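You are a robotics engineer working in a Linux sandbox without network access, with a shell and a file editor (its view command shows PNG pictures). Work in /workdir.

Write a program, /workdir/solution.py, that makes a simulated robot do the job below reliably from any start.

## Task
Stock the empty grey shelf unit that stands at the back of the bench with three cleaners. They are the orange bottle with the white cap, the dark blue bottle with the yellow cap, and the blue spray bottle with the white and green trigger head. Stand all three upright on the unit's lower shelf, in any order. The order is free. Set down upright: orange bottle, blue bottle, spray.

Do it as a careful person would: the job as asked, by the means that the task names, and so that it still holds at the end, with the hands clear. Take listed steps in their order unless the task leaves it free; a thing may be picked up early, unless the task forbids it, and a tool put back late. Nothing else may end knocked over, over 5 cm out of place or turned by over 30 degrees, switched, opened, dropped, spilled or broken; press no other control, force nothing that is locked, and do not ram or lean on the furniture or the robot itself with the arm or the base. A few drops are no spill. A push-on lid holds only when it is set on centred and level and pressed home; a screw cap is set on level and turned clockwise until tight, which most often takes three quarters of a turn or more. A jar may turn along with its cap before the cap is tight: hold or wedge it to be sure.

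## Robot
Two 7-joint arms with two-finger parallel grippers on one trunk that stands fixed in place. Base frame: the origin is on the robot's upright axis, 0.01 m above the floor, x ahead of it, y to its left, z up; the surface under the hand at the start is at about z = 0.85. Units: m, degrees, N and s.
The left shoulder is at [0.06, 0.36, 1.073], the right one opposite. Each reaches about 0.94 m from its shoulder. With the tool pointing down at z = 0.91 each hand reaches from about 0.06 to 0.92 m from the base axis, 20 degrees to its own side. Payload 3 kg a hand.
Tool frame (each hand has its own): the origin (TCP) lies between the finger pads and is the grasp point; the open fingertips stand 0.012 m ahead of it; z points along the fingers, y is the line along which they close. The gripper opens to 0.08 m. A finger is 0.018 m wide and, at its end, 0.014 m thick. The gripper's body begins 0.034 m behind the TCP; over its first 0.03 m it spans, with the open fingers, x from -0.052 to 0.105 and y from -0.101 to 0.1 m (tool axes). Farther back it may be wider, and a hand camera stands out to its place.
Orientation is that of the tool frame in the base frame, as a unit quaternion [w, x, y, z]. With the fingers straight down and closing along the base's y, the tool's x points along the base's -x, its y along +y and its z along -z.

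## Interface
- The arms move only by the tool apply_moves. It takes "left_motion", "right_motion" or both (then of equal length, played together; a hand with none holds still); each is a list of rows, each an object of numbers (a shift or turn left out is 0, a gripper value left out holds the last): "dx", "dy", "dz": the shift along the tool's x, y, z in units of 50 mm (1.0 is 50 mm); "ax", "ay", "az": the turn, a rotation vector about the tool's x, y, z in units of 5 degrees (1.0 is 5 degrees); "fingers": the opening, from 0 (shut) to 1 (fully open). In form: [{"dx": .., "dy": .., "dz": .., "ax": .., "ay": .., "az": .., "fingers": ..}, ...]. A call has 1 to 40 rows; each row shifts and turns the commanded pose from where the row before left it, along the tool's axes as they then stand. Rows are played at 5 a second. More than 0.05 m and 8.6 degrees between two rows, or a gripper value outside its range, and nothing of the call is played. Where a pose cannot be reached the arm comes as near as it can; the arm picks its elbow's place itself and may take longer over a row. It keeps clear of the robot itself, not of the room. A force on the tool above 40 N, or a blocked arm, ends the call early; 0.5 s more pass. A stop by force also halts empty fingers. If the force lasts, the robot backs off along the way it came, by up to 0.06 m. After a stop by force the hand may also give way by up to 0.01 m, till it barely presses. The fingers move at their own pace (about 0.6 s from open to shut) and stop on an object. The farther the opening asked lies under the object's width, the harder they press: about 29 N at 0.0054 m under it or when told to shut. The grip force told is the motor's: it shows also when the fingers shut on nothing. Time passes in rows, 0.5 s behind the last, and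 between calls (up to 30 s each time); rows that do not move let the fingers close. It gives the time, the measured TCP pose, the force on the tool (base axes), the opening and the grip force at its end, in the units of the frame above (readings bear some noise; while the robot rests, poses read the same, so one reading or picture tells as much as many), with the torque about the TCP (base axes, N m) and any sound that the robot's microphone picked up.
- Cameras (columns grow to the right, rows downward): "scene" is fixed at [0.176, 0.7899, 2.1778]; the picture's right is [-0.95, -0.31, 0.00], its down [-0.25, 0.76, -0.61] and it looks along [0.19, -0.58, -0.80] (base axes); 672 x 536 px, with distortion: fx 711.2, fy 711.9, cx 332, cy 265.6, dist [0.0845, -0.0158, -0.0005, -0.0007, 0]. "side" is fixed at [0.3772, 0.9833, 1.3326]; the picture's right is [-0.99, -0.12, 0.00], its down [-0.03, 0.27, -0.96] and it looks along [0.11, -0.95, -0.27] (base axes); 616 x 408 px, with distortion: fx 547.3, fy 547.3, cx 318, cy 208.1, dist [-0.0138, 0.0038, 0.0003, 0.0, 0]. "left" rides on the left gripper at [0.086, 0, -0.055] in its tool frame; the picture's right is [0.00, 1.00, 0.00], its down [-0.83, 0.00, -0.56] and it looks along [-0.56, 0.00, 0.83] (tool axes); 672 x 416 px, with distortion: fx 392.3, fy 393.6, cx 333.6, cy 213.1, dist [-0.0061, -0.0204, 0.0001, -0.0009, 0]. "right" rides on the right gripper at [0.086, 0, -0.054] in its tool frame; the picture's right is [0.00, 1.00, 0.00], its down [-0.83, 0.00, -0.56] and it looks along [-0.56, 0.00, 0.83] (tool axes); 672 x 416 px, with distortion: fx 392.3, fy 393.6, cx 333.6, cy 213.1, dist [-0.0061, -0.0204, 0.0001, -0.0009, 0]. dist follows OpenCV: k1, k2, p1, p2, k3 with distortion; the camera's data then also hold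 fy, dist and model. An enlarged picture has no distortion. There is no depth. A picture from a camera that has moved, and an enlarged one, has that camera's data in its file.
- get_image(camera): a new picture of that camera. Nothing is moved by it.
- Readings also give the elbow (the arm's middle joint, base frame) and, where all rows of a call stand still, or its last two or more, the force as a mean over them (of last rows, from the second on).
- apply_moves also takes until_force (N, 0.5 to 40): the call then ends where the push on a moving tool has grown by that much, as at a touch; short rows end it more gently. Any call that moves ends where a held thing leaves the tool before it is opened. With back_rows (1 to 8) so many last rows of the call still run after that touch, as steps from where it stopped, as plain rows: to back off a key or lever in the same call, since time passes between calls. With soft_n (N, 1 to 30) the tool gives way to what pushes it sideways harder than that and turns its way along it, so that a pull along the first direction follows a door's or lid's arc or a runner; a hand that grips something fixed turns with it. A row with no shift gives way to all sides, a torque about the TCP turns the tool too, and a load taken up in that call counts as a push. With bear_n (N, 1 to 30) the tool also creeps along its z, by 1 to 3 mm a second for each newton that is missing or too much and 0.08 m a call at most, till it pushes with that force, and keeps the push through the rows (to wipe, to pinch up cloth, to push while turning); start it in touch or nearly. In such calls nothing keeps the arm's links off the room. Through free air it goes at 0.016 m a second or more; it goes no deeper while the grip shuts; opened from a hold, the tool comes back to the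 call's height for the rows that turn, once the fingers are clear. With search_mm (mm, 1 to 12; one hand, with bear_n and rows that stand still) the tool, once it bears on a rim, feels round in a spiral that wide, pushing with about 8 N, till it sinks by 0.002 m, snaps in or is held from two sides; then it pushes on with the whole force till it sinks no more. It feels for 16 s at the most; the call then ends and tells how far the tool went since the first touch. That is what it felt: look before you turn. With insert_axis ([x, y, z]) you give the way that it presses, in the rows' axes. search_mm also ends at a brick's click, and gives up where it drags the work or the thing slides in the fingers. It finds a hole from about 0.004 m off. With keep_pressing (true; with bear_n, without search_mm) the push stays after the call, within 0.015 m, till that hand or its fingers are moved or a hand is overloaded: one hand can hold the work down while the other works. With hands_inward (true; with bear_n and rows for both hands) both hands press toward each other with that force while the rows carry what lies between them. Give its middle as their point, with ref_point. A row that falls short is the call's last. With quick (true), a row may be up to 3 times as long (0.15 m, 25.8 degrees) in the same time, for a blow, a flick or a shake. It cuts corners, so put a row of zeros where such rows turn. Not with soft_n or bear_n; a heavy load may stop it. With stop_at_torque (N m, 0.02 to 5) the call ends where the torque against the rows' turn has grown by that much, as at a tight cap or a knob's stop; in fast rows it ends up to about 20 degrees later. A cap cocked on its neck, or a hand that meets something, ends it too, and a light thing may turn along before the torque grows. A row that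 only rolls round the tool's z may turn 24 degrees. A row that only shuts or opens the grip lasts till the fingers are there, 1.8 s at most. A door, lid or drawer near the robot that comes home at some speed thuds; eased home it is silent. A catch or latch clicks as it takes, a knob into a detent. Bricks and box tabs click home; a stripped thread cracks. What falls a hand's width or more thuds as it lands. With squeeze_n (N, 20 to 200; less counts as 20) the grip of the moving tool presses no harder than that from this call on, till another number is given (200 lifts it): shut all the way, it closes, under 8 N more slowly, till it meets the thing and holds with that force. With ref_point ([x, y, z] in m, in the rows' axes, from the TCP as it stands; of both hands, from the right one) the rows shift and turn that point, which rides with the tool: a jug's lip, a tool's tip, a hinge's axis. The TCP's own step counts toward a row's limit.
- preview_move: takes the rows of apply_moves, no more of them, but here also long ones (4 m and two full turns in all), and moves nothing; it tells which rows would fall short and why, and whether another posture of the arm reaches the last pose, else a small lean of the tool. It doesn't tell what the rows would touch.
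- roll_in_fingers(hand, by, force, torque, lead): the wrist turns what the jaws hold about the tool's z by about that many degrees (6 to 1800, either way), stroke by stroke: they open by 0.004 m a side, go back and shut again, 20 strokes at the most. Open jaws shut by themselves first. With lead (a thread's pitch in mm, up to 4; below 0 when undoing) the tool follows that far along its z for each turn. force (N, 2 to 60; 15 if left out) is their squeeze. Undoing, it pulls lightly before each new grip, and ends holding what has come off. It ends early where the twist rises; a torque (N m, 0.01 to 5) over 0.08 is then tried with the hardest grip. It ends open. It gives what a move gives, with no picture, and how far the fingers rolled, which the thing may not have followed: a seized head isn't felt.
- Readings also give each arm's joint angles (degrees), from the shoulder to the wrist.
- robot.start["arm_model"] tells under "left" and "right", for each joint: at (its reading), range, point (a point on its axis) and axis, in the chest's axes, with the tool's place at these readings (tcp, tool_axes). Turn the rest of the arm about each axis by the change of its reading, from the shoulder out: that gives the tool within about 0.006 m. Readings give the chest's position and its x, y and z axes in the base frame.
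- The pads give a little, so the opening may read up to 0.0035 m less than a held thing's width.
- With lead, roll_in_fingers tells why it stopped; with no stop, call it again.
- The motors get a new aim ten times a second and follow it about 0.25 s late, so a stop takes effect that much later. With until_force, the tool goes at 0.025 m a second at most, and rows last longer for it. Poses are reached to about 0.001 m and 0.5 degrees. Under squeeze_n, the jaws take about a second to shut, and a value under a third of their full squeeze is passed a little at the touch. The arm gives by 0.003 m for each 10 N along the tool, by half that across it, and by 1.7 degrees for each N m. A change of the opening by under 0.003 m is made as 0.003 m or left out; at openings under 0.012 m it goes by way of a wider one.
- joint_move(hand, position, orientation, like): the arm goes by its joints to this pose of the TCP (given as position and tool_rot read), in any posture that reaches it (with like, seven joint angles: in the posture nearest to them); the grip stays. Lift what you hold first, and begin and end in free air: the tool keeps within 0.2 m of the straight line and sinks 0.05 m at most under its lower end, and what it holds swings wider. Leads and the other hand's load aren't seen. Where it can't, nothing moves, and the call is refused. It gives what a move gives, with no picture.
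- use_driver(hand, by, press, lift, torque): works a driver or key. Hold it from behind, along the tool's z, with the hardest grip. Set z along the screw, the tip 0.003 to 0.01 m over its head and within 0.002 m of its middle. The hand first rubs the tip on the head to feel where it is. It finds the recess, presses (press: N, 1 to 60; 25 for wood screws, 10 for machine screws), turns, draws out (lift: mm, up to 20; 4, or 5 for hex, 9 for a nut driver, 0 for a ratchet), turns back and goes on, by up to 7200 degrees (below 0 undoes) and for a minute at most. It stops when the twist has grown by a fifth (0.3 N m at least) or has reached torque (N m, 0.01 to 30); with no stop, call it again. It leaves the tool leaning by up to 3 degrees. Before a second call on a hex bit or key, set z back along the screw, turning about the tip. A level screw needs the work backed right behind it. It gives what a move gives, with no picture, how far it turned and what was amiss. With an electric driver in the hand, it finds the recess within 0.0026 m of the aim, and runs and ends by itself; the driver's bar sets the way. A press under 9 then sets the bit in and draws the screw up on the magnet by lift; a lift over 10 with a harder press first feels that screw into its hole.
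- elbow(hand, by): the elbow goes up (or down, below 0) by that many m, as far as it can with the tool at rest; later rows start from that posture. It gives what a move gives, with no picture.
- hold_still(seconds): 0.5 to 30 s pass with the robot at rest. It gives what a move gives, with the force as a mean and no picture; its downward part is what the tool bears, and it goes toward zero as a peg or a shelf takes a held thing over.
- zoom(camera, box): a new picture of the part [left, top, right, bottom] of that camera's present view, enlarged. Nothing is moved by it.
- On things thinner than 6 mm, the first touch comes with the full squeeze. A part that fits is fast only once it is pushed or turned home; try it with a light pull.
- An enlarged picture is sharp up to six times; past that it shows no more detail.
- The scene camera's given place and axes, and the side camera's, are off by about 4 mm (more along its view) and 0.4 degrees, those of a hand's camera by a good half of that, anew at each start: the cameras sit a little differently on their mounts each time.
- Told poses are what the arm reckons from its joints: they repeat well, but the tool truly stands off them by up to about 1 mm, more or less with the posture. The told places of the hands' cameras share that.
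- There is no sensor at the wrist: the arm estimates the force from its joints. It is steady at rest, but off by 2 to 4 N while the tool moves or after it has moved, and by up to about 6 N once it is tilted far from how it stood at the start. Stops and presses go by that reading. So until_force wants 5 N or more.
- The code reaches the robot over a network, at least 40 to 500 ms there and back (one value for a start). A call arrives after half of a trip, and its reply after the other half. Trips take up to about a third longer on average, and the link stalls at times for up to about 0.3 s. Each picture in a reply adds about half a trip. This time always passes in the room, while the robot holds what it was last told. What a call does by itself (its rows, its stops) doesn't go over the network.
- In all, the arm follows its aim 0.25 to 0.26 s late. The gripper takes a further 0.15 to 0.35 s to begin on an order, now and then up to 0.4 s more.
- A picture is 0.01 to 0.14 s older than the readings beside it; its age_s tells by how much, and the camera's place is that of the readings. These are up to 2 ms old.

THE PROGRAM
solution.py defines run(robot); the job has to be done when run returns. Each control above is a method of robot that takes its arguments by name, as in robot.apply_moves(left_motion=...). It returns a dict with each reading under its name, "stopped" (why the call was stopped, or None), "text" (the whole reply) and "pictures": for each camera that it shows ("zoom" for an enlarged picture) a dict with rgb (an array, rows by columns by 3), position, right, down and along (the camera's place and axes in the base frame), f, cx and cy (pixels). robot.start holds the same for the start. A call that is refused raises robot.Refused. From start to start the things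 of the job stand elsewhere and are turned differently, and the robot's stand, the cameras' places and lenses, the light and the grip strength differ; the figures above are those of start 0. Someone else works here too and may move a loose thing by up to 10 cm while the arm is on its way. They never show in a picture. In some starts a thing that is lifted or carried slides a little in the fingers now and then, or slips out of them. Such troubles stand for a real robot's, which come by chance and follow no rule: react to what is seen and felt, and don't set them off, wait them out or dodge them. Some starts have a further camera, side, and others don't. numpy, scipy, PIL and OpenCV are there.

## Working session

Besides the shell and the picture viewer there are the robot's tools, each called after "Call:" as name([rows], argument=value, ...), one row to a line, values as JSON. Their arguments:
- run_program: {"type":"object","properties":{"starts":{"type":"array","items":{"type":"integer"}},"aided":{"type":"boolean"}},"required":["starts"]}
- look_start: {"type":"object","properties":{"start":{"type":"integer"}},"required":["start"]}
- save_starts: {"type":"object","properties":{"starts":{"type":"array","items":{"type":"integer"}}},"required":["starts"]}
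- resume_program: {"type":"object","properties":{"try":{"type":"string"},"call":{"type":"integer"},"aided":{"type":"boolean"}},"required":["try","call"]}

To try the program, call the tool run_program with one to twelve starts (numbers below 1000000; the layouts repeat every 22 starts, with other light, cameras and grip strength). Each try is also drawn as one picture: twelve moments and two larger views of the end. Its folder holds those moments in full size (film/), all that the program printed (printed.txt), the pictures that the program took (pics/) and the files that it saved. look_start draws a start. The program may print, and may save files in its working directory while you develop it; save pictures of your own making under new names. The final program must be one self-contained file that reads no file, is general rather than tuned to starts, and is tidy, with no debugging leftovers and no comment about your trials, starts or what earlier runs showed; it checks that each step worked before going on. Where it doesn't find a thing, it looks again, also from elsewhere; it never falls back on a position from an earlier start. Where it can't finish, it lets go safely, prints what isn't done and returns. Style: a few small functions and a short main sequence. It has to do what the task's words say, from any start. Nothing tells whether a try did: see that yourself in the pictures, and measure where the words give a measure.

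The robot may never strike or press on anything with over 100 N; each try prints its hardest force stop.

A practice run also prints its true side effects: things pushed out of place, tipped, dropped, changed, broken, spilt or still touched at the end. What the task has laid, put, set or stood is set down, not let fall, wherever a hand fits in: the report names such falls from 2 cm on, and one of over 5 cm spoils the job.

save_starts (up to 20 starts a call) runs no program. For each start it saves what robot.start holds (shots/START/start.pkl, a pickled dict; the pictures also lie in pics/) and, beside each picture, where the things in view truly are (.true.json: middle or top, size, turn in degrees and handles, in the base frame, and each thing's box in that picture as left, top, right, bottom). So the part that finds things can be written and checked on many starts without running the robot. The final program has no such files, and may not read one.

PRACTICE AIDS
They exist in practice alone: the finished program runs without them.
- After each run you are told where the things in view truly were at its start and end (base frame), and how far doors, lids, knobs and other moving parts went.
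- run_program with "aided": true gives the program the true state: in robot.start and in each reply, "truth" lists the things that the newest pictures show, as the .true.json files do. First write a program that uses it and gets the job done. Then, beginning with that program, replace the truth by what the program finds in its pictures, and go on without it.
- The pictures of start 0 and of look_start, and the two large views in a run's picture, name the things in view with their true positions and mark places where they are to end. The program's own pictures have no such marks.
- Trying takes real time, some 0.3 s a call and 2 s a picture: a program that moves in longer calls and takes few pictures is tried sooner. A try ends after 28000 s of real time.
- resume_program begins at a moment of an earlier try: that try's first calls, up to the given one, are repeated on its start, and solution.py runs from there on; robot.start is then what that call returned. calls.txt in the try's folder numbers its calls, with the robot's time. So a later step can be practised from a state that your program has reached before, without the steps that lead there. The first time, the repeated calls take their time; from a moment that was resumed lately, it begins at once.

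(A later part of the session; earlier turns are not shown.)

View /workdir/dev/a.png

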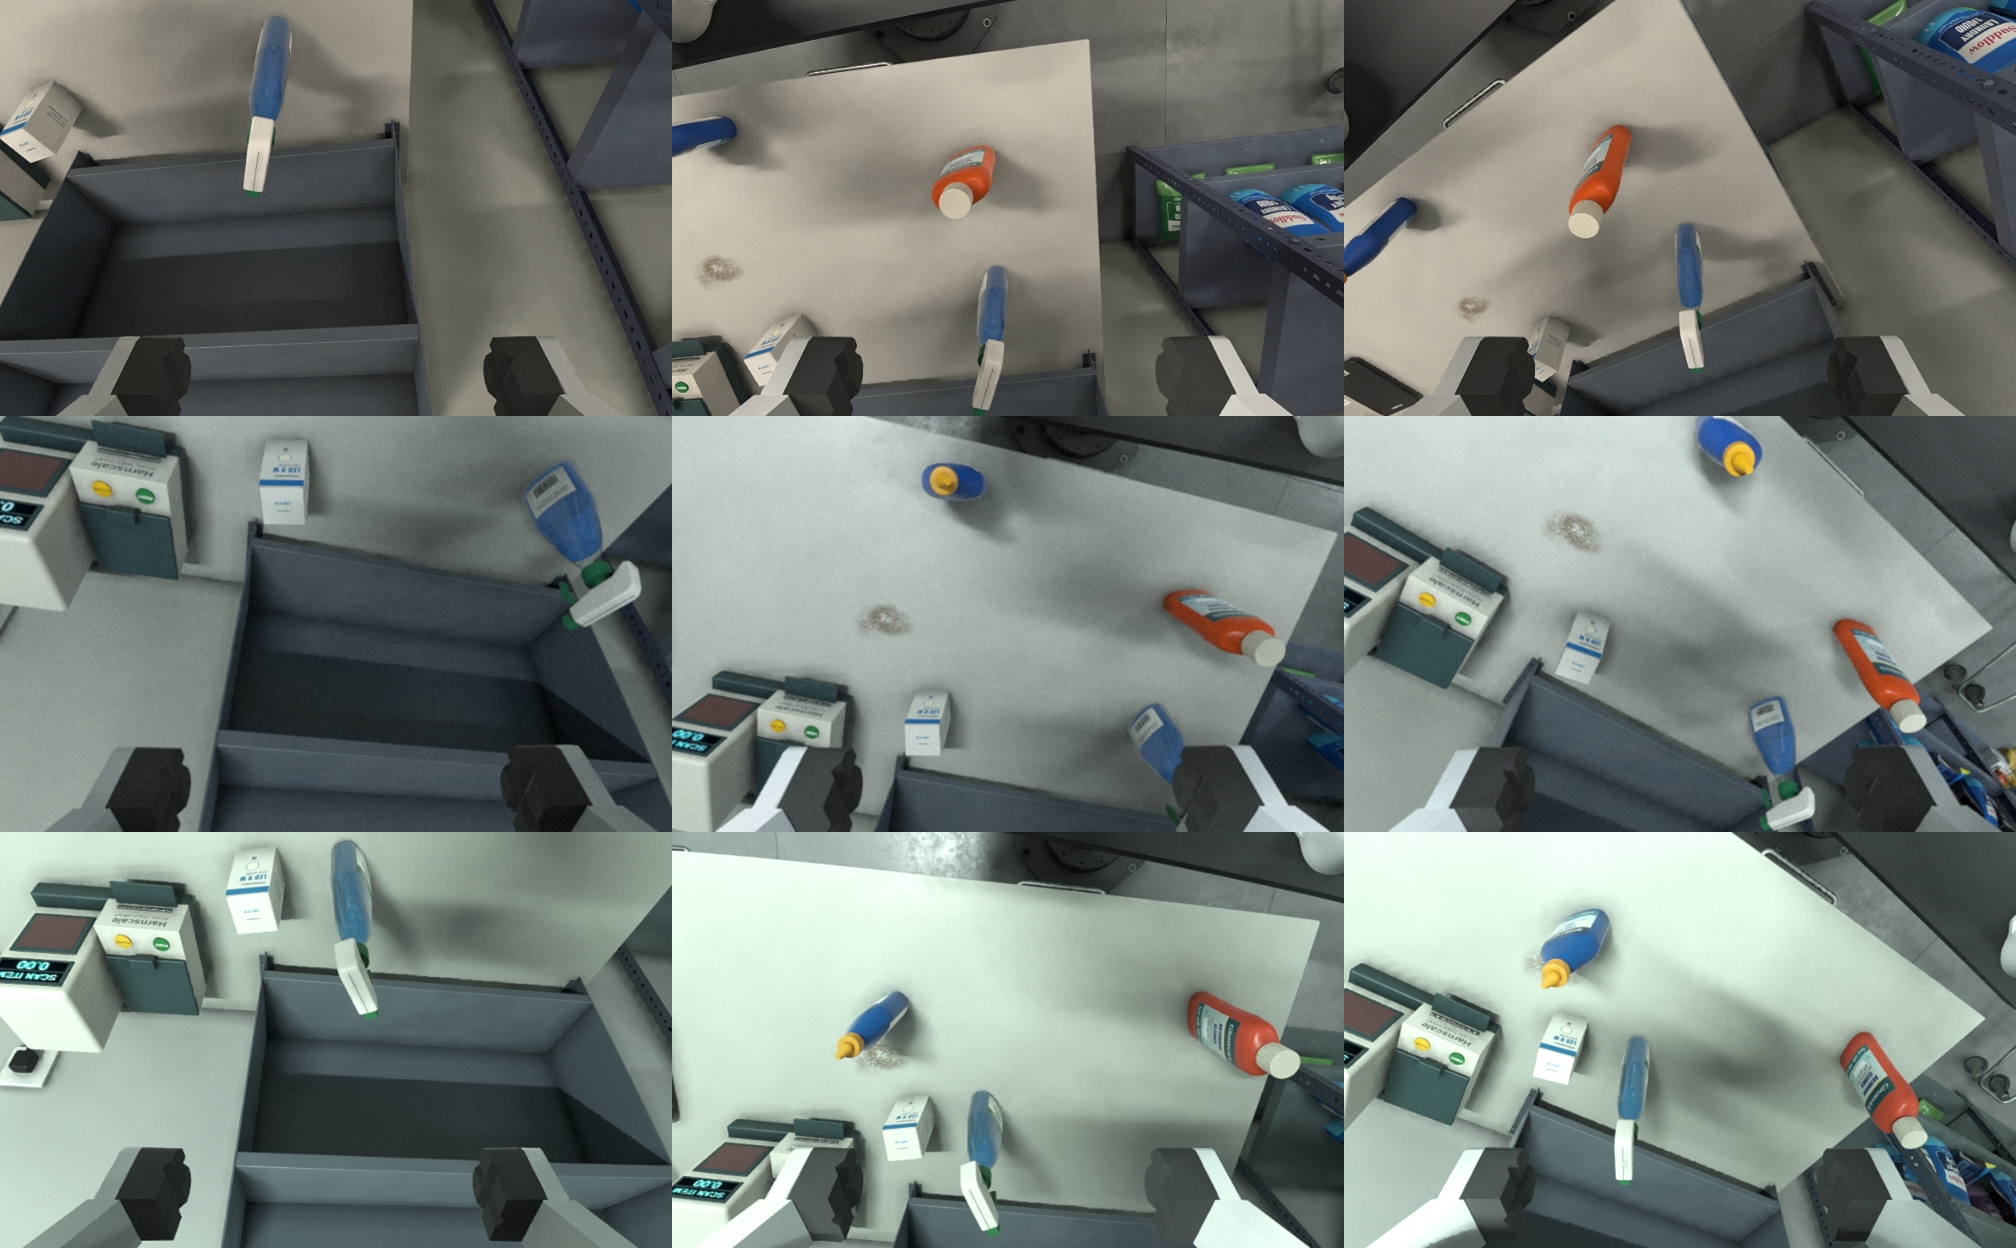

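```bash
cd /workdir/dev; cat > motion.py <<'EOF'
import itertools
import cv2
import numpy as np
from scipy.spatial.transform import Rotation

HANDS = {"left": 1, "right": -1}
UP = np.array([0.0, 0.0, 1.0])

# Bottles in their own frame: origin in the middle of the foot, x along the wide side.
# body: (height, stand-off from the axis, dip) of the grip across the flat faces.
BOTTLES = {
    "orange bottle": dict(height=0.230, boxes=[((0, 0, .099), (.044, .023, .099)), ((0, 0, .215), (.019, .019, .015))],
                          body=(0.160, 0.019, 22), body_width=0.045, top=0.210, top_width=0.037),
    "blue bottle": dict(height=0.215, boxes=[((0, 0, .07), (.04, .023, .07)), ((0, 0, .178), (.022, .016, .038))],
                        body=(0.110, 0.012, 25), body_width=0.045, top=0.187, top_width=0.030),
    "spray": dict(height=0.258, boxes=[((0, 0, .095), (.042, .024, .095)), ((-.008, 0, .224), (.051, .016, .034))],
                  body=(0.105, 0.017, 25), body_width=0.046, top=0.240, top_width=0.026),
}
# Shelf unit in its own frame: origin on the lower board's middle, x inward, y to the left.
LOWER, HEADROOM, TOP, FRONT, BACK, SIDE = 0.07, 0.308, 0.43, -0.08, 0.085, 0.292
SLOTS = (-0.15, 0.0, 0.15)

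HAND_BALLS = np.array(
    [(0, y, z, r) for y in (-.08, -.04, 0, .04, .08) for z, r in ((-.055, .023), (-.078, .028))]
    + [(0, s * y, z, .014) for s in (-1, 1) for y, z in ((.047, 0), (.053, -.02))]
    + [(.09, 0, -.066, .023), (.05, 0, -.085, .02), (-.036, 0, -.054, .021), (-.036, 0, -.076, .021)]
    + [(0, 0, z, .048) for z in (-.125, -.165, -.205, -.25)] + [(0, s * .06, -.12, .035) for s in (-1, 1)])


def spin(degrees):
    c, s = np.cos(np.radians(degrees)), np.sin(np.radians(degrees))
    return np.array([[c, -s, 0], [s, c, 0], [0, 0, 1]])


def wrap(degrees):
    return (degrees + 180) % 360 - 180


def tool_axes(poses):
    """Tool axes of poses (x, y, z, heading, dip): the fingers always close along a level line."""
    h, d = np.radians(poses[..., 3]), np.radians(poses[..., 4])
    z = np.stack([np.cos(h) * np.cos(d), np.sin(h) * np.cos(d), -np.sin(d)], -1)
    y = np.stack([-np.sin(h), np.cos(h), 0 * h], -1)
    return np.stack([np.cross(y, z), y, z], -1)


def between(keys, step=0.03, turn=6.0):
    poses = [np.array(keys[0], float)]
    for a, b in zip(keys, keys[1:]):
        n = max(np.linalg.norm(b[:3] - a[:3]) / step, np.linalg.norm(b[3:] - a[3:]) / turn, 1)
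        poses += list(np.linspace(a, b, int(np.ceil(n)) + 1)[1:])
    return np.array(poses)


class Arm:
    def __init__(self, start, hand):
        model = start["arm_model"][hand]
        self.zero, self.limits = np.radians(model["at"]), np.radians(model["range"])
        self.points = np.array(model["point"]) + start["chest position"]
        self.axes = np.array(model["axis"]) / np.linalg.norm(model["axis"], axis=1, keepdims=True)
        self.tcp, self.tool = np.add(model["tcp"], start["chest position"]), np.array(model["tool_axes"]).T

    def forward(self, q):
        turns = Rotation.from_rotvec(self.axes * (q - self.zero)[:, None]).as_matrix()
        R, t, points, axes = np.eye(3), np.zeros(3), [], []
        for point, axis, turn in zip(self.points, self.axes, turns):
            points.append(R @ point + t)
            axes.append(R @ axis)
            R = R @ turn
            t = points[-1] - R @ point
        return R @ self.tcp + t, R @ self.tool, np.array(points), np.array(axes)

    def follow(self, q, poses):
        """Joint angles along the poses, or None where a joint nears its limit or the reach ends."""
        track = []
        for pose, aim in zip(poses, tool_axes(poses)):
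            for _ in range(8):
                p, R, points, axes = self.forward(q)
                error = np.r_[pose[:3] - p, 0.3 * cv2.Rodrigues(aim @ R.T)[0].ravel()]
                if np.linalg.norm(error) < 0.002:
                    break
                J = np.c_[np.cross(axes, p - points), 0.3 * axes].T
                q = q + J.T @ np.linalg.solve(J @ J.T + 1e-4 * np.eye(6), error)
            else:
                return None
            room = np.degrees(np.minimum(q - self.limits[:, 0], self.limits[:, 1] - q))
            if room.min() < 6 or np.degrees(q[3]) < 38:
                return None
            track.append(q)
        return np.array(track)

    def balls(self, q):
        _, _, points, axes = self.forward(q)
        elbow, wrist = points[3], points[5]
        out = [(*(wrist + s * axes[5]), 0.058) for s in (-0.06, 0, 0.06)]
        out += [(*p, 0.08) for p in np.linspace(wrist, elbow, 6)[1:]]
        return np.array(out)


def placed(balls, positions, axes):
    """Balls (x, y, z, radius) of a moving frame, at all of its poses."""
    middles = positions[:, None] + balls[:, :3] @ axes.transpose(0, 2, 1)
    return np.c_[middles.reshape(-1, 3), np.tile(balls[:, 3], len(positions))]


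def clearance(balls, boxes):
    least = np.inf
    for middle, axes, half in boxes:
        q = np.abs((balls[:, :3] - middle) @ axes) - half
        least = min(least, (np.linalg.norm(np.maximum(q, 0), axis=1) + np.minimum(q.max(1), 0) - balls[:, 3]).min())
    return least


def bottle_boxes(name, place):
    foot, axes = place
    return [(foot + axes @ middle, axes, np.array(half)) for middle, half in BOTTLES[name]["boxes"]]


def bottle_balls(name):
    return np.array([(m[0] + x, 0, m[2] + z, h[1]) for m, h in BOTTLES[name]["boxes"]
                     for x in np.linspace(-1, 1, 3) * (h[0] - h[1]) for z in np.linspace(-1, 1, 4) * max(h[2] - h[1], 0)])


def room_boxes(shelf):
    origin, axes = shelf
    spans = [((-0.72, 0.3), (-2, 0.34), (-0.2, -LOWER)),            # bench
             ((FRONT, BACK), (-SIDE, SIDE), (-LOWER, 0)),
             ((FRONT, BACK), (-SIDE, SIDE), (HEADROOM, TOP)),
             ((FRONT, BACK), (SIDE, SIDE + .01), (-LOWER, TOP)),
             ((FRONT, BACK), (-SIDE - .01, -SIDE), (-LOWER, TOP)),
             ((BACK, 0.3), (-2, 2), (-1, 1)),
             ((-0.5, 0.3), (0.55, 2), (-1, 1)),
             ((-0.25, 0.1), (-0.7, -0.41), (-LOWER, 0.15))]
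    return [(origin + axes @ np.mean(s, 1), axes, np.ptp(s, axis=1) / 2) for s in spans]


def heading_of(axes):
    return np.degrees(np.arctan2(axes[1, 0], axes[0, 0]))


def park(hand):
    return np.array([0.30, 0.33 * HANDS[hand], 1.45, -20 * HANDS[hand], 100.0])


def shifted(pose, ahead=0.0, up=0.0, along=0.0):
    return pose + np.r_[spin(pose[3])[:, 0] * ahead + UP * up + tool_axes(pose)[:, 2] * along, 0, 0]


def grip_pose(foot, heading, height, standoff, dip):
    return shifted(np.r_[foot, heading, dip], -standoff, height)


def shelvings(name, place, shelf, slots):
    """Ways to take a standing bottle by its flat faces and set it on the lower board."""
    foot, axes = place
    grip = BOTTLES[name]["body"]
    for hand, flip, slot, slant, (lift, risk) in itertools.product(HANDS, (0, 180), slots, (0, 12, 24), ((0.015, 0), (0.14, 1.5))):
        heading = wrap(heading_of(axes) + flip)
        target = shelf[0] + shelf[1] @ (0, slot, 0)
        take = grip_pose(foot, heading, *grip)
        put = grip_pose(target, heading_of(shelf[1]) - slant * HANDS[hand], *grip)
        before = shifted(put, -0.16, 0.025)
        staged = np.r_[before[:2], take[2] + lift, before[3:]]
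        carry = [take, shifted(take, up=lift), staged, before, shifted(put, up=0.025), put]
        cost = risk + np.linalg.norm(staged[:2] - take[:2]) + abs(put[3] - heading) / 200 + slant / 100
        yield dict(name=name, hand=hand, place=place, slot=slot, cost=cost, carry=carry, width=BOTTLES[name]["body_width"],
                   ready=shifted(take, -0.08), clear=shifted(put, -0.10, 0.005))


def shifts(name, place, goal):
    """Ways to take a standing bottle by its top and set it down elsewhere on the bench."""
    foot, axes = place
    spec = BOTTLES[name]
    turn = wrap(heading_of(goal[1]) - heading_of(axes))
    headings = wrap(heading_of(axes) + np.arange(0, 360, 180 if name == "spray" else 30))
    for hand, heading, dip, (lift, risk) in itertools.product(HANDS, headings, (90, 65, 45), ((0.012, 0), (0.14, 1.5), (0.28, 3))):
        take = grip_pose(foot, heading, spec["top"], 0, dip)
        put = grip_pose(goal[0], heading + turn, spec["top"], 0, dip)
        cost = risk + (90 - dip) / 100 + (abs(heading) + abs(heading + turn)) / 1000
        yield dict(name=name, hand=hand, place=place, slot=None, cost=cost, width=spec["top_width"],
                   carry=[take, shifted(take, up=lift), shifted(put, up=lift), put],
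                   ready=shifted(take, along=-0.07), clear=shifted(put, along=-0.07))


def above(pose, shelf):
    """The pose raised over the bottles, and drawn back from the shelf unit if it is near."""
    depth = (pose[:3] - shelf[0]) @ shelf[1][:, 0]
    return np.r_[pose[:2] - shelf[1][:2, 0] * max(depth + 0.22, 0), shelf[0][2] + 0.32, pose[3:]]


class Planner:
    def __init__(self, start):
        self.arms = {hand: Arm(start, hand) for hand in HANDS}
        self.rest = {}
        for hand, arm in self.arms.items():
            here = np.r_[start[hand + "_position"], 0, 90]
            self.rest[hand] = arm.follow(arm.zero, between([here, park(hand)]))[-1]

    def works(self, move, shelf, places, clutter, margin=0.012):
        name, hand, carry = move["name"], move["hand"], move["carry"]
        room = room_boxes(shelf)
        others = clutter + [box for n, p in places.items() if n != name for box in bottle_boxes(n, p)]
        held = between(carry)
        R0 = tool_axes(carry[0])
        moved = tool_axes(held) @ R0.T
        feet = held[:, :3] + moved @ (move["place"][0] - carry[0][:3])
        load = placed(bottle_balls(name), feet, moved @ move["place"][1])
        if clearance(load, others) < margin or clearance(load, room[1:]) < -0.002:
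            return False
        move["end"] = feet[-1], moved[-1] @ move["place"][1]
        move["come"] = [park(hand), above(move["ready"], shelf), move["ready"]]
        move["leave"] = [carry[-1], move["clear"], above(move["clear"], shelf), park(hand)]
        for keys, own in ((move["come"], move["place"]), (move["leave"][1:], move["end"])):
            poses = between(keys)
            if clearance(placed(HAND_BALLS, poses[:, :3], tool_axes(poses)), bottle_boxes(name, own)) < 0.005:
                return False
        poses = between(move["come"] + carry + move["leave"][1:])
        body = placed(HAND_BALLS, poses[:, :3], tool_axes(poses))
        if clearance(body, others + room) < margin:
            return False
        track = self.arms[hand].follow(self.rest[hand], poses)
        if track is None:
            return False
        links = np.vstack([self.arms[hand].balls(q) for q in track])
        move["track"] = track
        side = -HANDS[hand]
        other_arm = [(np.array([0.02, 0.36 * side, 1.0]), np.eye(3), np.array([0.14, 0.11, 0.5])),
                     (np.array([0.2, 0.36 * side, 1.65]), np.eye(3), np.array([0.2, 0.14, 0.22]))]
        own_base = [(np.array([0.04, -0.36 * side, 0.9]), np.eye(3), np.array([0.1, 0.1, 0.27]))]
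        if clearance(np.vstack([body, links]), other_arm) < 0.02 or clearance(np.vstack([body, load]), own_base) < 0.03:
            return False
        return clearance(links, others + room + bottle_boxes(name, move["place"])[:0]) >= margin

    def first(self, moves, *world):
        return next((m for m in sorted(moves, key=lambda m: m["cost"]) if self.works(m, *world)), None)

    def next_move(self, shelf, places, todo, slots, clutter):
        world = shelf, places, clutter
        direct = [m for n in todo for m in shelvings(n, places[n], shelf, slots)]
        move = self.first([m for m in direct if m["cost"] < 1.5], *world)
        if move:
            return move
        goals = []
        for name, x, y, yaw in itertools.product(todo, np.arange(-0.18, -0.5, -0.06), np.arange(-0.24, 0.25, 0.06), range(-150, 181, 30)):
            goal = shelf[0] + shelf[1] @ (x, y, -LOWER), shelf[1] @ spin(yaw)
            turn = abs(wrap(heading_of(goal[1]) - heading_of(places[name][1])))
            skew = 90 - abs(abs(yaw) - 90)
            if skew <= 60:
                goals.append((np.linalg.norm(goal[0] - places[name][0]) + turn / 600 + skew / 300 + abs(x + 0.26) / 2, name, goal))
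        for limit in (1.5, 3, 9):
            for _, name, goal in sorted(goals, key=lambda g: g[0]):
                if self.first([m for m in shelvings(name, goal, shelf, slots) if m["cost"] < 1.5], *world):
                    move = self.first([m for m in shifts(name, places[name], goal) if m["cost"] < limit], *world)
                    if move:
                        return move
            move = self.first([m for m in direct if m["cost"] < 2 * limit], *world)
            if move:
                return move
EOF
cat > truthw.py <<'EOF'
import numpy as np
from motion import spin,UP
NAMES={'orange bottle':'bathroom cleaner bottle','blue bottle':'toilet gel bottle','spray':'glass cleaner spray'}
def world(T):
    s=T['lower display shelf']; shelf=(np.array(s['top']),spin(s['yaw']+90))
    places={}
    for n,m in NAMES.items():
        t=T[m]; R=spin(t['yaw']); p=np.array([*t['centre'][:2],t['foot_top_z'][0]])
        if n=='spray': p=p+R[:,0]*0.0085
        places[n]=(p,R)
    b=T['boxed bulb']
    return shelf,places,[(np.array(b['centre']),spin(b['yaw']),np.array(b['size'])/2)]
EOF
cat > tplan.py <<'EOF'
import sys,time
from lib import load
from motion import *
from truthw import world
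for s in map(int,sys.argv[1:]):
    st,T=load(s); shelf,places,clutter=world(T); P=Planner(st)
    todo=list(places); slots=list(SLOTS); out=[]; t0=time.time()
    while todo and len(out)<8:
        m=P.next_move(shelf,places,todo,slots,clutter)
        if not m: out.append('FAIL '+str(todo)); break
        places[m['name']]=m['end']; c=m['carry']
        out.append(f"{m['name'][:3]}/{m['hand'][0]}/{'S%.2f'%m['slot'] if m['slot'] is not None else 'shift'} h{c[0][3]:.0f}>{c[-1][3]:.0f} d{c[0][4]:.0f} L{c[1][2]-c[0][2]:.2f}")
        if m['slot'] is not None: todo.remove(m['name']); slots.remove(m['slot'])
    print(s,f'{time.time()-t0:.0f}s',' | '.join(out),flush=True)
EOF
export OMP_NUM_THREADS=1 OPENBLAS_NUM_THREADS=1; (timeout 560 python3 tplan.py $(seq 0 10) > o1.txt 2>&1 &  timeout 560 python3 tplan.py $(seq 11 21) > o2.txt 2>&1; wait); cat o1.txt o2.txt
```

```text
0 127s spr/r/S0.00 h1>-1 d25 L0.02 | ora/l/shift h33>-1 d90 L0.01 | ora/r/S-0.15 h-1>-1 d22 L0.01 | FAIL ['blue bottle']
1 376s spr/r/shift h10>28 d65 L0.01 | spr/r/S0.00 h28>22 d25 L0.02 | FAIL ['orange bottle', 'blue bottle']
11 78s blu/r/shift h-24>0 d90 L0.01 | blu/r/S-0.15 h0>0 d25 L0.02 | spr/l/shift h-77>-60 d45 L0.01 | ora/l/S0.00 h82>0 d22 L0.01 | spr/l/S0.15 h-60>-12 d25 L0.02
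12 156s spr/r/shift h97>62 d65 L0.01 | spr/r/S0.00 h62>26 d25 L0.02 | blu/r/shift h-54>32 d90 L0.01 | blu/r/S0.15 h2>14 d25 L0.02 | FAIL ['orange bottle']
13 12s ora/l/shift h19>4 d90 L0.01 | ora/l/S0.15 h4>4 d22 L0.01 | spr/r/shift h32>4 d90 L0.01 | spr/l/S0.00 h4>4 d25 L0.02 | blu/r/shift h-7>4 d90 L0.01 | blu/r/S-0.15 h154>16 d25 L0.02
14 140s spr/l/shift h-51>3 d90 L0.01 | spr/r/S0.00 h3>3 d25 L0.02 | ora/l/shift h22>3 d90 L0.01 | ora/r/S-0.15 h3>3 d22 L0.01 | FAIL ['blue bottle']
15 41s ora/l/S0.15 h35>2 d22 L0.01 | spr/r/shift h68>2 d90 L0.01 | spr/l/S0.00 h2>2 d25 L0.02 | blu/r/S-0.15 h-73>2 d25 L0.14
16 115s ora/l/S0.15 h36>5 d22 L0.01 | blu/r/shift h27>-25 d90 L0.01 | blu/l/S0.00 h5>5 d25 L0.02 | FAIL ['spray']
17 5s blu/r/S0.00 h-61>-5 d25 L0.02 | ora/l/shift h0>25 d90 L0.01 | ora/r/S-0.15 h-5>-5 d22 L0.01 | spr/l/shift h-48>-35 d90 L0.01 | spr/l/S0.15 h-35>-17 d25 L0.02
```

```bash
cd /workdir/dev; cat > treach.py <<'EOF'
from lib import load
from motion import *
st,T=load(0); P=Planner(st); arm=P.arms['left']
print(np.degrees(P.rest['left']).round(0))
def follow(q,poses):
    track=[]
    for pose, aim in zip(poses, tool_axes(poses)):
        for _ in range(8):
            p, R, points, axes = arm.forward(q)
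            error = np.r_[pose[:3] - p, 0.3 * cv2.Rodrigues(aim @ R.T)[0].ravel()]
            if np.linalg.norm(error) < 0.002: break
            J = np.c_[np.cross(axes, p - points), 0.3 * axes].T
            q = q + J.T @ np.linalg.solve(J @ J.T + 1e-4 * np.eye(6), error)
        else: return 'R',q
        room = np.degrees(np.minimum(q - arm.limits[:, 0], arm.limits[:, 1] - q))
        if room.min()<6: return str(room.argmin()+1),q
        if np.degrees(q[3])<38: return 'e',q
    return '.',q
for dip in (25,35):
  print('dip',dip,'  rows x=0.3..0.95, columns y=0.5..-0.35')
  out=[]
  for x in np.arange(0.95,0.29,-0.05):
    line=f'{x:.2f} '
    for h in (60,30,0,-20,-40,-60,-90):
        for y in np.arange(0.5,-0.36,-0.07):
            line+=follow(P.rest['left'],between([park('left'),np.array([min(x,0.65),y,1.22,h,dip]),np.array([min(x,0.72),y,1.05,h,dip]),np.array([x,y,1.03,h,dip])]))[0]
        line+='  '
    print(line)
print('     '+''.join(f'h={h:<13}' for h in (60,30,0,-20,-40,-60,-90)))
EOF
OMP_NUM_THREADS=1 python3 treach.py
```

```text
[ 10. -30.  -0.  86.  -3. 133. -12.]
dip 25   rows x=0.3..0.95, columns y=0.5..-0.35
0.95 77777777RRRRR  61.77.R7eRRRe  66666.3ReRRee  ...6666RReReR  ...1..eRReRRe  RRRReRRRRRRRe  RReReeRRRRReR  
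0.90 77777777RRRRR  6..77..7ReRRe  66666...Reeee  ...6666.eRRRR  .........RRRe  e.......RRRRe  RRRRRRReeeReR  
0.85 77777777RRRRR  6..77..7ReRRe  66666....eeee  ...6666...RRR  ..........RRe  ..........RRe  RRR....ReeReR  
0.80 77777777RRRRR  6..77..7.eRRe  66666.....Ree  ...6666....eR  ...........Re  ...........Re  R........eReR  
0.75 77777777RRRRR  6.777..7..RRe  66666......ee  ...6666....eR  ............e  ............e  ...........eR  
0.70 77777777RRRRR  667777.77.RRe  666666.7....e  ..66666.7...R  ........6...e  ............e  ............R  
0.65 77777777RRRRR  66.777.777RRe  666666.777..e  ..66666777..R  ........666..  .............  ............R  
0.60 777777...eRRR  66.......77Re  666666...7..R  ..66666667...  ....66..677..  .............  .............  
0.55 77.......ReRe  66.........eR  666666.......  ..6666666....  ....66666777.  .............  .............  
0.50 ..........RRR  644........RR  444446.......  .4446666.....  ..446666666..  ......6......  .............  
0.45 44........RRe  44444.......e  444444.......  44444466.....  .4444466666..  ...44466..567  .............  
0.40 444.......RRR  44444.......R  4444444......  44444446.....  44444446666..  ..44444666577  .............  
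0.35 4444......RRR  44444.......R  4444444......  4444444......  4444444666...  .44444466666.  ...444.......  
0.30 4422......eee  442224......R  4222444......  22244444.....  2224444466...  .22444446666.  ..44444......  
dip 35   rows x=0.3..0.95, columns y=0.5..-0.35
0.95 R7777777ReRRR  .....RRRRReeR  31....eeReeeR  .......ReReRe  R.....eRRRRRR  eRRRRReRRReeR  RRRRRRRRRRReR  
0.90 .7777777ReRRR  .......eeReeR  31......RRReR  ........eRRee  ........eRRRR  R.......ReRRR  RRRRRRRRRRReR  
0.85 .7777777ReRRR  ........eReeR  31.......RReR  ..........Ree  ..........RRR  .........eRRR  RRR....RRRReR  
0.80 .7777777ReRRR  .........ReeR  ..........ReR  ...........ee  ...........RR  ...........RR  R........RReR  
0.75 .7777777ReRRR  ..........eeR  ...........eR  ...........Re  ...........eR  ...........eR  ...........eR  
0.70 77777777ReRRR  7777777...eeR  ...........eR  ......7.....e  ............R  ............R  ............R  
0.65 77777777ReRRR  777777777.eeR  ..6667.....eR  ..66..7.....e  ............R  ............R  ............R  
0.60 777777777eeRe  6......777eeR  .666........R  ....66.......  .............  .............  ............e  
0.55 77.......RReR  6........77RR  .666........R  ...666.......  .....66.R7...  .............  .............  
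0.50 ..........RRR  644........Re  44444........  .444466......  .....666.....  .............  .............  
0.45 44........RRe  4444.......eR  444444.......  444444.......  .44444666....  ...44........  .............  
0.40 444.......RRR  44444.......R  444444.......  4444444......  .44444466....  ..4444.6...7.  .............  
0.35 4444......RRR  44444.......R  4444444......  4444444......  444444466....  .444444666...  ...444.......  
0.30 4444.......Re  442244......R  4224444......  22244444.....  42244444.....  .444444466...  ..44444......  
     h=60           h=30           h=0            h=-20          h=-40          h=-60          h=-90          
```

```bash
cd /workdir; cat dev/motion.py > solution.py; cat >> solution.py <<'EOF'

def measured(r,hand):
    return np.array(r[hand+'_position']),Rotation.from_quat(r[hand+'_tool_rot'],scalar_first=True).as_matrix()
def rows(r,hand,poses):
    p,R=measured(r,hand); out=[]
    for pose,A in zip(poses,tool_axes(poses)):
        v=np.r_[R.T@(pose[:3]-p)/0.05,Rotation.from_matrix(R.T@A).as_rotvec(degrees=True)/5]
        out.append(dict(zip(('dx','dy','dz','ax','ay','az'),map(float,v)))); p,R=pose[:3],A
    return out
def run(robot):
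    r=robot.start; P=Planner(r); arm=P.arms['left']
    r=robot.apply_moves(right_motion=rows(r,'right',between([np.r_[r['right_position'],0,90],park('right')])[1:]))
    here=np.r_[r['left_position'],0,90]; q=arm.zero
    def dls(q,poses):
        for pose, aim in zip(poses, tool_axes(poses)):
            for _ in range(8):
                p, R, points, axes = arm.forward(q)
                error = np.r_[pose[:3] - p, 0.3 * cv2.Rodrigues(aim @ R.T)[0].ravel()]
                J = np.c_[np.cross(axes, p - points), 0.3 * axes].T
                q = q + J.T @ np.linalg.solve(J @ J.T + 1e-4 * np.eye(6), error)
        return q
    for sw in (0,-0.06):
      for k in [park('left'),None,(0.6,0.28,1.25,0,20),(0.65,0.28,1.08,0,20),(0.85,0.22,1.08,0,20),(0.65,0.22,1.08,0,20),(0.6,0.28,1.25,0,20),park('left'),(0.6,0.2,1.25,-50,20),(0.65,0.2,1.15,-50,20),(0.65,0.2,1.15,-20,20),(0.65,0.2,1.15,10,20),(0.6,0.2,1.25,10,20)]:
        if k is None:
            if sw: r=robot.elbow(hand='left',by=sw); q=np.radians(r['left_joint angles']); print('elbow',r['left_elbow'])
            continue
        k=np.array(k,float); poses=between([here,k],0.045,8)[1:]; here=k
        print('  preview',robot.preview_move(left_motion=rows(r,'left',poses))['text'][:200])
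        t=r['time']; r=robot.apply_moves(left_motion=rows(r,'left',poses)); q=dls(q,poses)
        print(k,'err',np.round(np.linalg.norm(r['left_position']-k[:3]),3),r['stopped'],'n',len(poses),'t',round(r['time']-t,1),r['left_elbow'],'\n     ',np.round(r['left_joint angles']),np.degrees(q).round(0))
        q=np.radians(r['left_joint angles'])
EOF
```

```text
(no output)
```

Call:
run_program(starts=[15], aided=true)

```text
start 15: the program crashed; ended at 11 s after 9 calls; force stops 0; side effects: none; picture: runs/006_start15/film.png
truly, at the start (base frame, m): bathroom cleaner bottle middle [0.365, 0.117, 0.975], turned 35.0 degrees; lower display shelf top [0.911, -0.004, 0.932], turned -88.0 degrees; toilet gel bottle middle [0.299, -0.245, 0.956], turned -73.0 degrees; glass cleaner spray middle [0.464, -0.245, 0.991], turned 68.0 degrees; bathroom cleaner cap middle [0.365, 0.117, 1.077], turned 35.0 degrees; front glass spray trigger middle [0.452, -0.274, 1.076], turned to -0.0 degrees (shut 0.0, open 20.0); toilet gel cap middle [0.299, -0.245, 1.057], turned -73.0 degrees; boxed bulb middle [0.722, -0.282, 0.92], turned -76.0 degrees
truly, at the end (base frame, m): bathroom cleaner bottle middle [0.365, 0.117, 0.975], turned 35.0 degrees; lower display shelf top [0.911, -0.004, 0.932], turned -88.0 degrees; toilet gel bottle middle [0.299, -0.245, 0.956], turned -73.0 degrees; glass cleaner spray middle [0.464, -0.245, 0.991], turned 68.0 degrees; bathroom cleaner cap middle [0.365, 0.117, 1.077], turned 35.0 degrees; toilet gel cap middle [0.299, -0.245, 1.057], turned -73.0 degrees; front glass spray trigger middle [0.452, -0.274, 1.076], turned to -0.0 degrees (shut 0.0, open 20.0)
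truly, parts that move: front glass spray trigger turns from 0 (shut) to 20 (open) degrees: -0 at the start, -0 to -0 on the way, -0 at the end
  preview every row is in reach
[  0.3    0.33   1.45 -20.   100.  ] err 0.0 None n 9 t 2.7 [-0.0209, 0.3951, 1.387] 
      [ 19. -30.  -5.  87.  -4. 133.  -8.] [ 20. -30.  -5.  86.  -5. 134.  -8.]
  preview every row is in reach
[ 0.6   0.28  1.25  0.   20.  ] err 0.002 None n 11 t 3.5 [0.0121, 0.2921, 1.3891] 
      [-26. -26.  29. 147. -17. -14.  28.] [-27. -26.  30. 146. -17. -15.  28.]
  preview left hand would fall short: row 3, 4 (row 3: joint 6 at its end (1 is at the shoulder); short by 0.018 m and 0.0 degrees; another posture of the arm reaches the last pose)
[ 0.65  0.28  1.08  0.   20.  ] err 0.062 None n 4 t 1.5 [0.11, 0.27, 1.383] 
      [-68. -16.  76. 148.   2. -33.  15.] [-106.  -18.  114.  146.    4.  -41.   16.]
  preview left hand would fall short: row 1, 2 (row 1: joint 6 at its end (1 is at the shoulder); short by 0.08 m and 0.0 degrees; another posture of the arm reaches the last pose)
Traceback (most recent call last):
  File "solution.py", line 287, in run
    t=r['time']; r=robot.apply_moves(left_motion=rows(r,'left',poses)); q=dls(q,poses)
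                   ~~~~~~~~~~~~~~~~~^^^^^^^^^^^^^^^^^^^^^^^^^^^^^^^^^^
Refused: row 1 steps farther than a row can; nothing moved
```

```bash
cd /workdir/dev; cat > treach.py <<'EOF'
import sys
from lib import load
from motion import *
st,T=load(0); P=Planner(st); arm=P.arms['left']
def follow(q,poses):
    for pose, aim in zip(poses, tool_axes(poses)):
        for _ in range(8):
            p, R, points, axes = arm.forward(q)
            error = np.r_[pose[:3] - p, 0.3 * cv2.Rodrigues(aim @ R.T)[0].ravel()]
            if np.linalg.norm(error) < 0.002: break
            J = np.c_[np.cross(axes, p - points), 0.3 * axes].T
            q = q + J.T @ np.linalg.solve(J @ J.T + 1e-4 * np.eye(6), error)
        else: return 'R',q
        room = np.degrees(np.minimum(q - arm.limits[:, 0], arm.limits[:, 1] - q))
        if room.min()<5: return str(room.argmin()+1),q
        if np.degrees(q[3])<38: return 'e',q
    return '.',q
def swivel(q,deg):
    pose=park('left')
    for i in range(abs(int(deg/2))):
        p,R,points,axes=arm.forward(q); J=np.c_[np.cross(axes,p-points),0.3*axes].T
        n=np.linalg.svd(J)[2][-1]
        e0=points[3]; e1=arm.forward(q+1e-3*n)[2][3]; d=(e1-e0)/1e-3
        n=n*np.sign(d[1])*np.sign(deg)/np.linalg.norm(d)*0.3*np.radians(2)
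        q=follow(q+n,pose[None])[1]
    return q
for sw in map(int,sys.argv[1:]):
  q0=swivel(P.rest['left'],sw); print('swivel',sw,np.degrees(q0).round(),arm.forward(q0)[2][3].round(2))
  for dip in (15,22,30):
    for X in (0.86,0.92):
        line=f'd{dip} {X:.2f} '
        for h in (20,10,0,-10,-20,-30,-45):
            for y in np.arange(0.4,-0.21,-0.06):
                put=np.array([X-0.017,y,0.93+0.105,h,dip]); take=shifted(put,-0.17,-0.07); ready=shifted(take,-0.08); clear=shifted(put,-0.1)
                ab=np.r_[ready[:2],1.25,ready[3:]]
                line+=follow(q0,between([park('left'),ab,ready,take,shifted(take,up=0.09),put,clear],0.04,8))[0]
            line+='  '
        print(line)
print('         '+''.join(f'h={h:<11}' for h in (20,10,0,-10,-20,-30,-45)),' y=0.4..-0.2')
EOF
export OMP_NUM_THREADS=1; (python3 treach.py 0 20 > o1.txt & python3 treach.py 40 -25 > o2.txt; wait); cat o1.txt o2.txt
```

```text
swivel 0 [ 10. -30.  -0.  86.  -3. 133. -12.] [-0.02  0.37  1.39]
d15 0.86 66...777.7R  6666....777  666666...77  666666666.7  66666666666  ...66666666  ......1...e  
d15 0.92 667777777RR  6666.77777R  666666.7777  66666666677  .6666666677  ...66665567  ........RRR  
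d22 0.86 66..777.77e  6666...7777  666666..777  66666666.77  .6666666667  ...66666667  ..........R  
d22 0.92 677777777Re  6666777777e  66666677777  66666667777  .6666666777  ...1....567  ........RRR  
d30 0.86 6..777777RR  666...7777e  66666..7777  66666666777  .6666666777  ...6666.R77  ..........R  
d30 0.92 77777777RRR  666777777eR  6666677777R  6666667777R  .6R...R7777  ........666  ........RRR  
swivel 20 [ 55. -34. -21.  85. -12. 136.  10.] [0.02 0.47 1.38]
d15 0.86 7777777777R  77777777777  R7777777777  66667777777  66666667777  ..666666677  222...66666  
d15 0.92 777777777RR  77777777777  67777777777  66667777777  66666667777  ...66666166  222...11666  
d22 0.86 7777777777e  77777777777  77777777777  66667777777  66666667777  ..666666677  22....16666  
d22 0.92 777777777Re  7777777777e  67777777777  66667777777  66666677777  ...66666R66  2.....1111R  
d30 0.86 777777777RR  7777777777e  77777777777  66677777777  66666677777  ...66666666  ......1111R  
d30 0.92 77777777RRR  777777777eR  6777777777R  666R7777777  .666666776R  ....1666R6e  .....1111RR  
         h=20         h=10         h=0          h=-10        h=-20        h=-30        h=-45          y=0.4..-0.2
swivel 40 [ 90. -44. -30.  83. -21. 142.  33.] [0.1  0.53 1.35]
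d15 0.86 7777777777R  57777777777  25577777777  22255777777  22225557777  22222255571  22222222255  
d15 0.92 777777777RR  5777777777R  25577777777  22555777777  22225557716  22222255551  22222222225  
d22 0.86 777777777ee  .777777777R  25.77777777  2255.777777  2222.557776  222222.5571  22222222111  
d22 0.92 77777777RRR  .77777777RR  25.7777777e  22.5.7776RR  2222..1171R  22222211111  22222222111  
d30 0.86 7777777..RR  ..777777.RR  2...77777eR  22...77777e  2222...176R  22222..1111  22222221111  
d30 0.92 777777.RRRR  ..77777eRRR  ....777.RRR  22...177RRR  222...11111  22222.11111  22222221111  
swivel -25 [-43. -36.  23.  86.   9. 135. -38.] [-0.01  0.25  1.37]
d15 0.86 6622222222R  55522222222  55555222222  .5555552222  ...55555552  ......55555  ..........e  
d15 0.92 666.22222RR  6666.222222  55R65..2222  .5555555RR2  ....555555R  ......55355  ........R66  
d22 0.86 66..222222e  66....22222  5555....222  .55555...22  ...55555..R  ......5.55R  ........RRR  
d22 0.92 66...2222RR  6666...2222  55666...R22  .55556..RRR  ....55R5RRR  .....R55RRR  ........R6R  
d30 0.86 66...22222R  66.....2222  55.......22  .55.......e  ....5.....R  ......55..R  ........66R  
d30 0.92 6.....222RR  6666...e22R  5.666...RR2  6R5.66..RRR  ...R553.RRR  .....666RRR  ........RRR  
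         h=20         h=10         h=0          h=-10        h=-20        h=-30        h=-45          y=0.4..-0.2
```

```bash
cd /workdir/dev; python3 - <<'EOF'
s=open('motion.py').read()
a=s.index('BOTTLES = {'); b=s.index('HAND_BALLS')
s=s[:a]+'''BOTTLES = {
    "orange bottle": dict(height=0.230, boxes=[((0, 0, .099), (.044, .023, .099)), ((0, 0, .215), (.019, .019, .015))],
                          body=[(0.160, 0.019, 22), (0.168, 0.020, 33)], body_width=0.045, top=0.210, top_width=0.037),
    "blue bottle": dict(height=0.215, boxes=[((0, 0, .07), (.04, .023, .07)), ((0, 0, .178), (.022, .016, .038))],
                        body=[(0.115, 0.012, 22), (0.115, 0.019, 33)], body_width=0.045, top=0.187, top_width=0.030),
    "spray": dict(height=0.258, boxes=[((0, 0, .095), (.042, .024, .095)), ((-.008, 0, .224), (.051, .016, .034))],
                  body=[(0.108, 0.016, 22), (0.105, 0.023, 33)], body_width=0.046, top=0.240, top_width=0.026),
}
# Shelf unit in its own frame: origin on the lower board's middle, x inward, y to the left.
LOWER, HEADROOM, TOP, FRONT, BACK, SIDE = 0.07, 0.308, 0.43, -0.08, 0.085, 0.292
SLOTS = (-0.11, 0.0, 0.11)

'''+s[b:]
a=s.index('def shelvings'); b=s.index('def shifts')
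s=s[:a]+'''def shelvings(name, place, shelf, slots, hands=HANDS):
    """Ways to take a standing bottle by its flat faces and set it on the lower board."""
    foot, axes = place
    out = np.r_[-shelf[1][:, 0], 0, 0]
    for hand, slot, slant, grip, (lift, risk) in itertools.product(
            hands, slots, (20, 32, 44), BOTTLES[name]["body"], ((0.015, 0), (0.14, 1.5))):
        inward = -HANDS[hand]
        heading = (heading_of(axes) * inward + 35) % 180 - 35
        take = grip_pose(foot, heading * inward, *grip)
        put = grip_pose(shelf[0] + shelf[1] @ (-0.01, slot, 0), heading_of(shelf[1]) + slant * inward, *grip)
        before = shifted(put, up=0.024) + 0.145 * out
        staged = np.r_[before[:2], take[2] + lift, take[3:]]
        carry = [take, shifted(take, up=lift), staged, before, shifted(put, up=0.024), put]
        cost = risk + np.linalg.norm(staged[:2] - take[:2]) + abs(put[3] - take[3]) / 200 + grip[2] / 100
        back = shifted(put, -0.06, 0.005)
        yield dict(name=name, hand=hand, place=place, slot=slot, cost=cost, carry=carry, width=BOTTLES[name]["body_width"],
                   ready=shifted(take, -0.075), clear=[back, back + 0.09 * out])


'''+s[b:]
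s=s.replace("clear=shifted(put, along=-0.07))","clear=[shifted(put, along=-0.07)])")
s=s.replace('''[carry[-1], move["clear"], above(move["clear"], shelf), park(hand)]''','''[carry[-1], *move["clear"], above(move["clear"][-1], shelf), park(hand)]''')
a=s.index('    def next_move')
s=s[:a]+'''    def next_move(self, shelf, places, todo, slots, clutter):
        world = shelf, places, clutter
        direct = [m for n in todo for m in shelvings(n, places[n], shelf, slots)]
        move = self.first([m for m in direct if m["cost"] < 1.5], *world)
        if move:
            return move
        goals = []
        for name, hand, x, y, slant in itertools.product(todo, HANDS, (-0.2, -0.27, -0.35), (-0.14, -0.07, 0, 0.07, 0.14), (35, 55)):
            goal = shelf[0] + shelf[1] @ (x, y + np.mean(slots), -LOWER), shelf[1] @ spin(-slant * HANDS[hand])
            goals.append((np.linalg.norm(goal[0] - places[name][0]) + np.hypot(x + 0.2, y), name, hand, goal))
        useful = {}
        for limit in (1.5, 3, 9):
            for k, (_, name, hand, goal) in enumerate(sorted(goals, key=lambda g: g[0])):
                if k not in useful:
                    useful[k] = self.first([m for m in shelvings(name, goal, shelf, slots, [hand]) if m["cost"] < 1.5], *world)
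                if useful[k]:
                    ways = [m for flip in (0, 180) for m in shifts(name, places[name], (goal[0], goal[1] @ spin(flip)))]
                    move = self.first([m for m in ways if limit - 1.5 <= m["cost"] < limit], *world)
                    if move:
                        return move
            move = self.first([m for m in direct if limit <= m["cost"] < limit + 1.5], *world)
            if move:
                return move


def open_slots(shelf, filled):
    """The slot nearest the robot's midline comes first, then neighbours: the hand needs room on its outer side."""
    if not filled:
        return [min(SLOTS, key=lambda y: abs((shelf[0] + shelf[1] @ (0, y, 0))[1]))]
    return [y for y in SLOTS if y not in filled and min(abs(y - f) for f in filled) < 0.15]
'''
s=s.replace("for limit in (1.5, 3, 9)","for limit in (1.5, 3, 4.5)")
open('motion.py','w').write(s)
t=open('tplan.py').read()
t=t.replace("slots=list(SLOTS)","filled=[]").replace("todo,slots,clutter","todo,open_slots(shelf,filled),clutter").replace("slots.remove(m['slot'])","filled.append(m['slot'])")
open('tplan.py','w').write(t)
EOF
export OMP_NUM_THREADS=1 OPENBLAS_NUM_THREADS=1; (timeout 560 python3 tplan.py $(seq 0 10) > o1.txt 2>&1 &  timeout 560 python3 tplan.py $(seq 11 21) > o2.txt 2>&1; wait); cat o1.txt o2.txt
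```

```text
0 3s spr/l/shift h1>54 d90 L0.01 | spr/r/S0.00 h54>43 d22 L0.02 | ora/l/shift h33>-36 d90 L0.01 | ora/l/S0.11 h-36>-21 d33 L0.01 | FAIL ['blue bottle']
1 1s spr/r/shift h10>53 d65 L0.01 | spr/r/S0.11 h53>42 d22 L0.02 | blu/l/shift h37>3 d65 L0.01 | blu/r/S0.00 h33>30 d22 L0.02 | ora/r/shift h-4>33 d90 L0.01 | ora/r/S-0.11 h33>18 d33 L0.01
2 2s ora/r/S0.00 h102>41 d22 L0.01 | spr/l/shift h-25>-38 d65 L0.01 | spr/l/S0.11 h-38>-23 d22 L0.02 | FAIL ['blue bottle']
3 4s spr/l/shift h-30>41 d65 L0.01 | spr/r/S0.00 h41>50 d33 L0.02 | blu/l/shift h-59>11 d65 L0.01 | blu/r/S-0.11 h41>26 d22 L0.02 | ora/l/shift h-42>11 d90 L0.01 | ora/l/S0.11 h-49>-14 d33 L0.01
4 5s FAIL ['orange bottle', 'blue bottle', 'spray']
5 3s spr/l/shift h-40>49 d65 L0.01 | spr/r/S0.00 h49>38 d22 L0.02 | blu/r/shift h10>-11 d65 L0.01 | blu/l/S0.11 h-41>-26 d33 L0.02 | ora/l/shift h17>-61 d90 L0.01 | ora/r/S-0.11 h29>14 d33 L0.01
6 2s ora/l/shift h-24>8 d65 L0.01 | ora/l/S0.00 h-52>-41 d22 L0.01 | spr/r/shift h-22>58 d65 L0.01 | spr/r/S-0.11 h58>23 d22 L0.02 | blu/l/shift h-63>8 d90 L0.01 | blu/l/S0.11 h-52>-17 d33 L0.02
7 3s spr/r/shift h93>34 d90 L0.01 | spr/r/S0.00 h34>31 d33 L0.02 | ora/r/shift h28>-26 d90 L0.01 | ora/r/S-0.11 h34>19 d33 L0.01 | FAIL ['blue bottle']
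8 2s spr/r/shift h5>36 d65 L0.01 | spr/r/S0.00 h36>33 d33 L0.02 | blu/l/shift h14>-54 d65 L0.01 | blu/r/S-0.11 h36>21 d22 L0.02 | ora/l/shift h24>-24 d90 L0.01 | ora/l/S0.11 h-54>-19 d33 L0.01
9 2s spr/l/shift h-33>37 d90 L0.01 | spr/r/S0.00 h37>46 d33 L0.02 | ora/l/shift h-44>27 d90 L0.01 | ora/l/S0.11 h-33>-18 d33 L0.01 | FAIL ['blue bottle']
10 3s FAIL ['orange bottle', 'blue bottle', 'spray']
11 5s FAIL ['orange bottle', 'blue bottle', 'spray']
12 2s spr/l/S0.00 h-83>-42 d33 L0.02 | blu/r/shift h6>-53 d90 L0.01 | blu/r/S-0.11 h37>22 d33 L0.02 | FAIL ['orange bottle']
13 3s spr/r/shift h32>39 d65 L0.01 | spr/r/S0.00 h39>36 d22 L0.02 | ora/l/shift h-11>9 d65 L0.01 | ora/r/S-0.11 h39>24 d22 L0.01 | FAIL ['blue bottle']
14 3s spr/r/shift h-51>-52 d90 L0.01 | spr/l/S-0.11 h-52>-41 d22 L0.02 | ora/l/shift h22>-52 d90 L0.01 | ora/l/S0.00 h-52>-41 d22 L0.01 | blu/r/shift h-104>8 d65 L0.01 | blu/l/S0.11 h-52>-17 d33 L0.02
15 2s spr/l/S0.00 h-112>-42 d33 L0.02 | ora/l/shift h5>7 d65 L0.01 | ora/r/S-0.11 h37>22 d22 L0.01 | blu/l/shift h-73>-53 d65 L0.01 | blu/l/S0.11 h-53>-18 d33 L0.02
16 2s ora/l/shift h36>-50 d65 L0.01 | ora/l/S0.00 h-50>-39 d22 L0.01 | spr/r/shift h66>40 d65 L0.01 | spr/r/S-0.11 h40>25 d22 L0.02 | blu/r/shift h87>0 d65 L0.01 | blu/l/S0.11 h-30>-15 d33 L0.02
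17 3s spr/l/shift h-48>50 d90 L0.01 | spr/r/S0.00 h50>39 d22 L0.02 | ora/l/shift h0>-10 d65 L0.01 | ora/l/S0.11 h-40>-25 d22 L0.01 | FAIL ['blue bottle']
18 4s spr/l/S0.00 h-120>-35 d33 L0.02 | ora/l/shift h-14>-8 d65 L0.01 | ora/l/S0.11 h-38>-23 d22 L0.01 | FAIL ['blue bottle']
19 2s spr/r/shift h5>-51 d90 L0.01 | spr/l/S0.00 h-51>-40 d33 L0.02 | blu/l/shift h-26>9 d65 L0.01 | blu/r/S-0.11 h39>24 d22 L0.02 | ora/l/shift h30>-51 d90 L0.01 | ora/l/S0.11 h-51>-16 d33 L0.01
20 4s spr/r/shift h-11>-48 d90 L0.01 | spr/l/S0.00 h-48>-37 d33 L0.02 | blu/l/shift h-74>12 d65 L0.01 | blu/r/S-0.11 h42>27 d22 L0.02 | FAIL ['orange bottle']
21 2s spr/l/shift h-36>-28 d90 L0.01 | spr/l/S-0.11 h-28>-25 d33 L0.02 | ora/l/shift h-7>-18 d90 L0.01 | ora/l/S0.00 h-48>-37 d22 L0.01 | blu/l/shift h-25>-78 d65 L0.01 | blu/l/S0.11 h-48>-13 d33 L0.02
```

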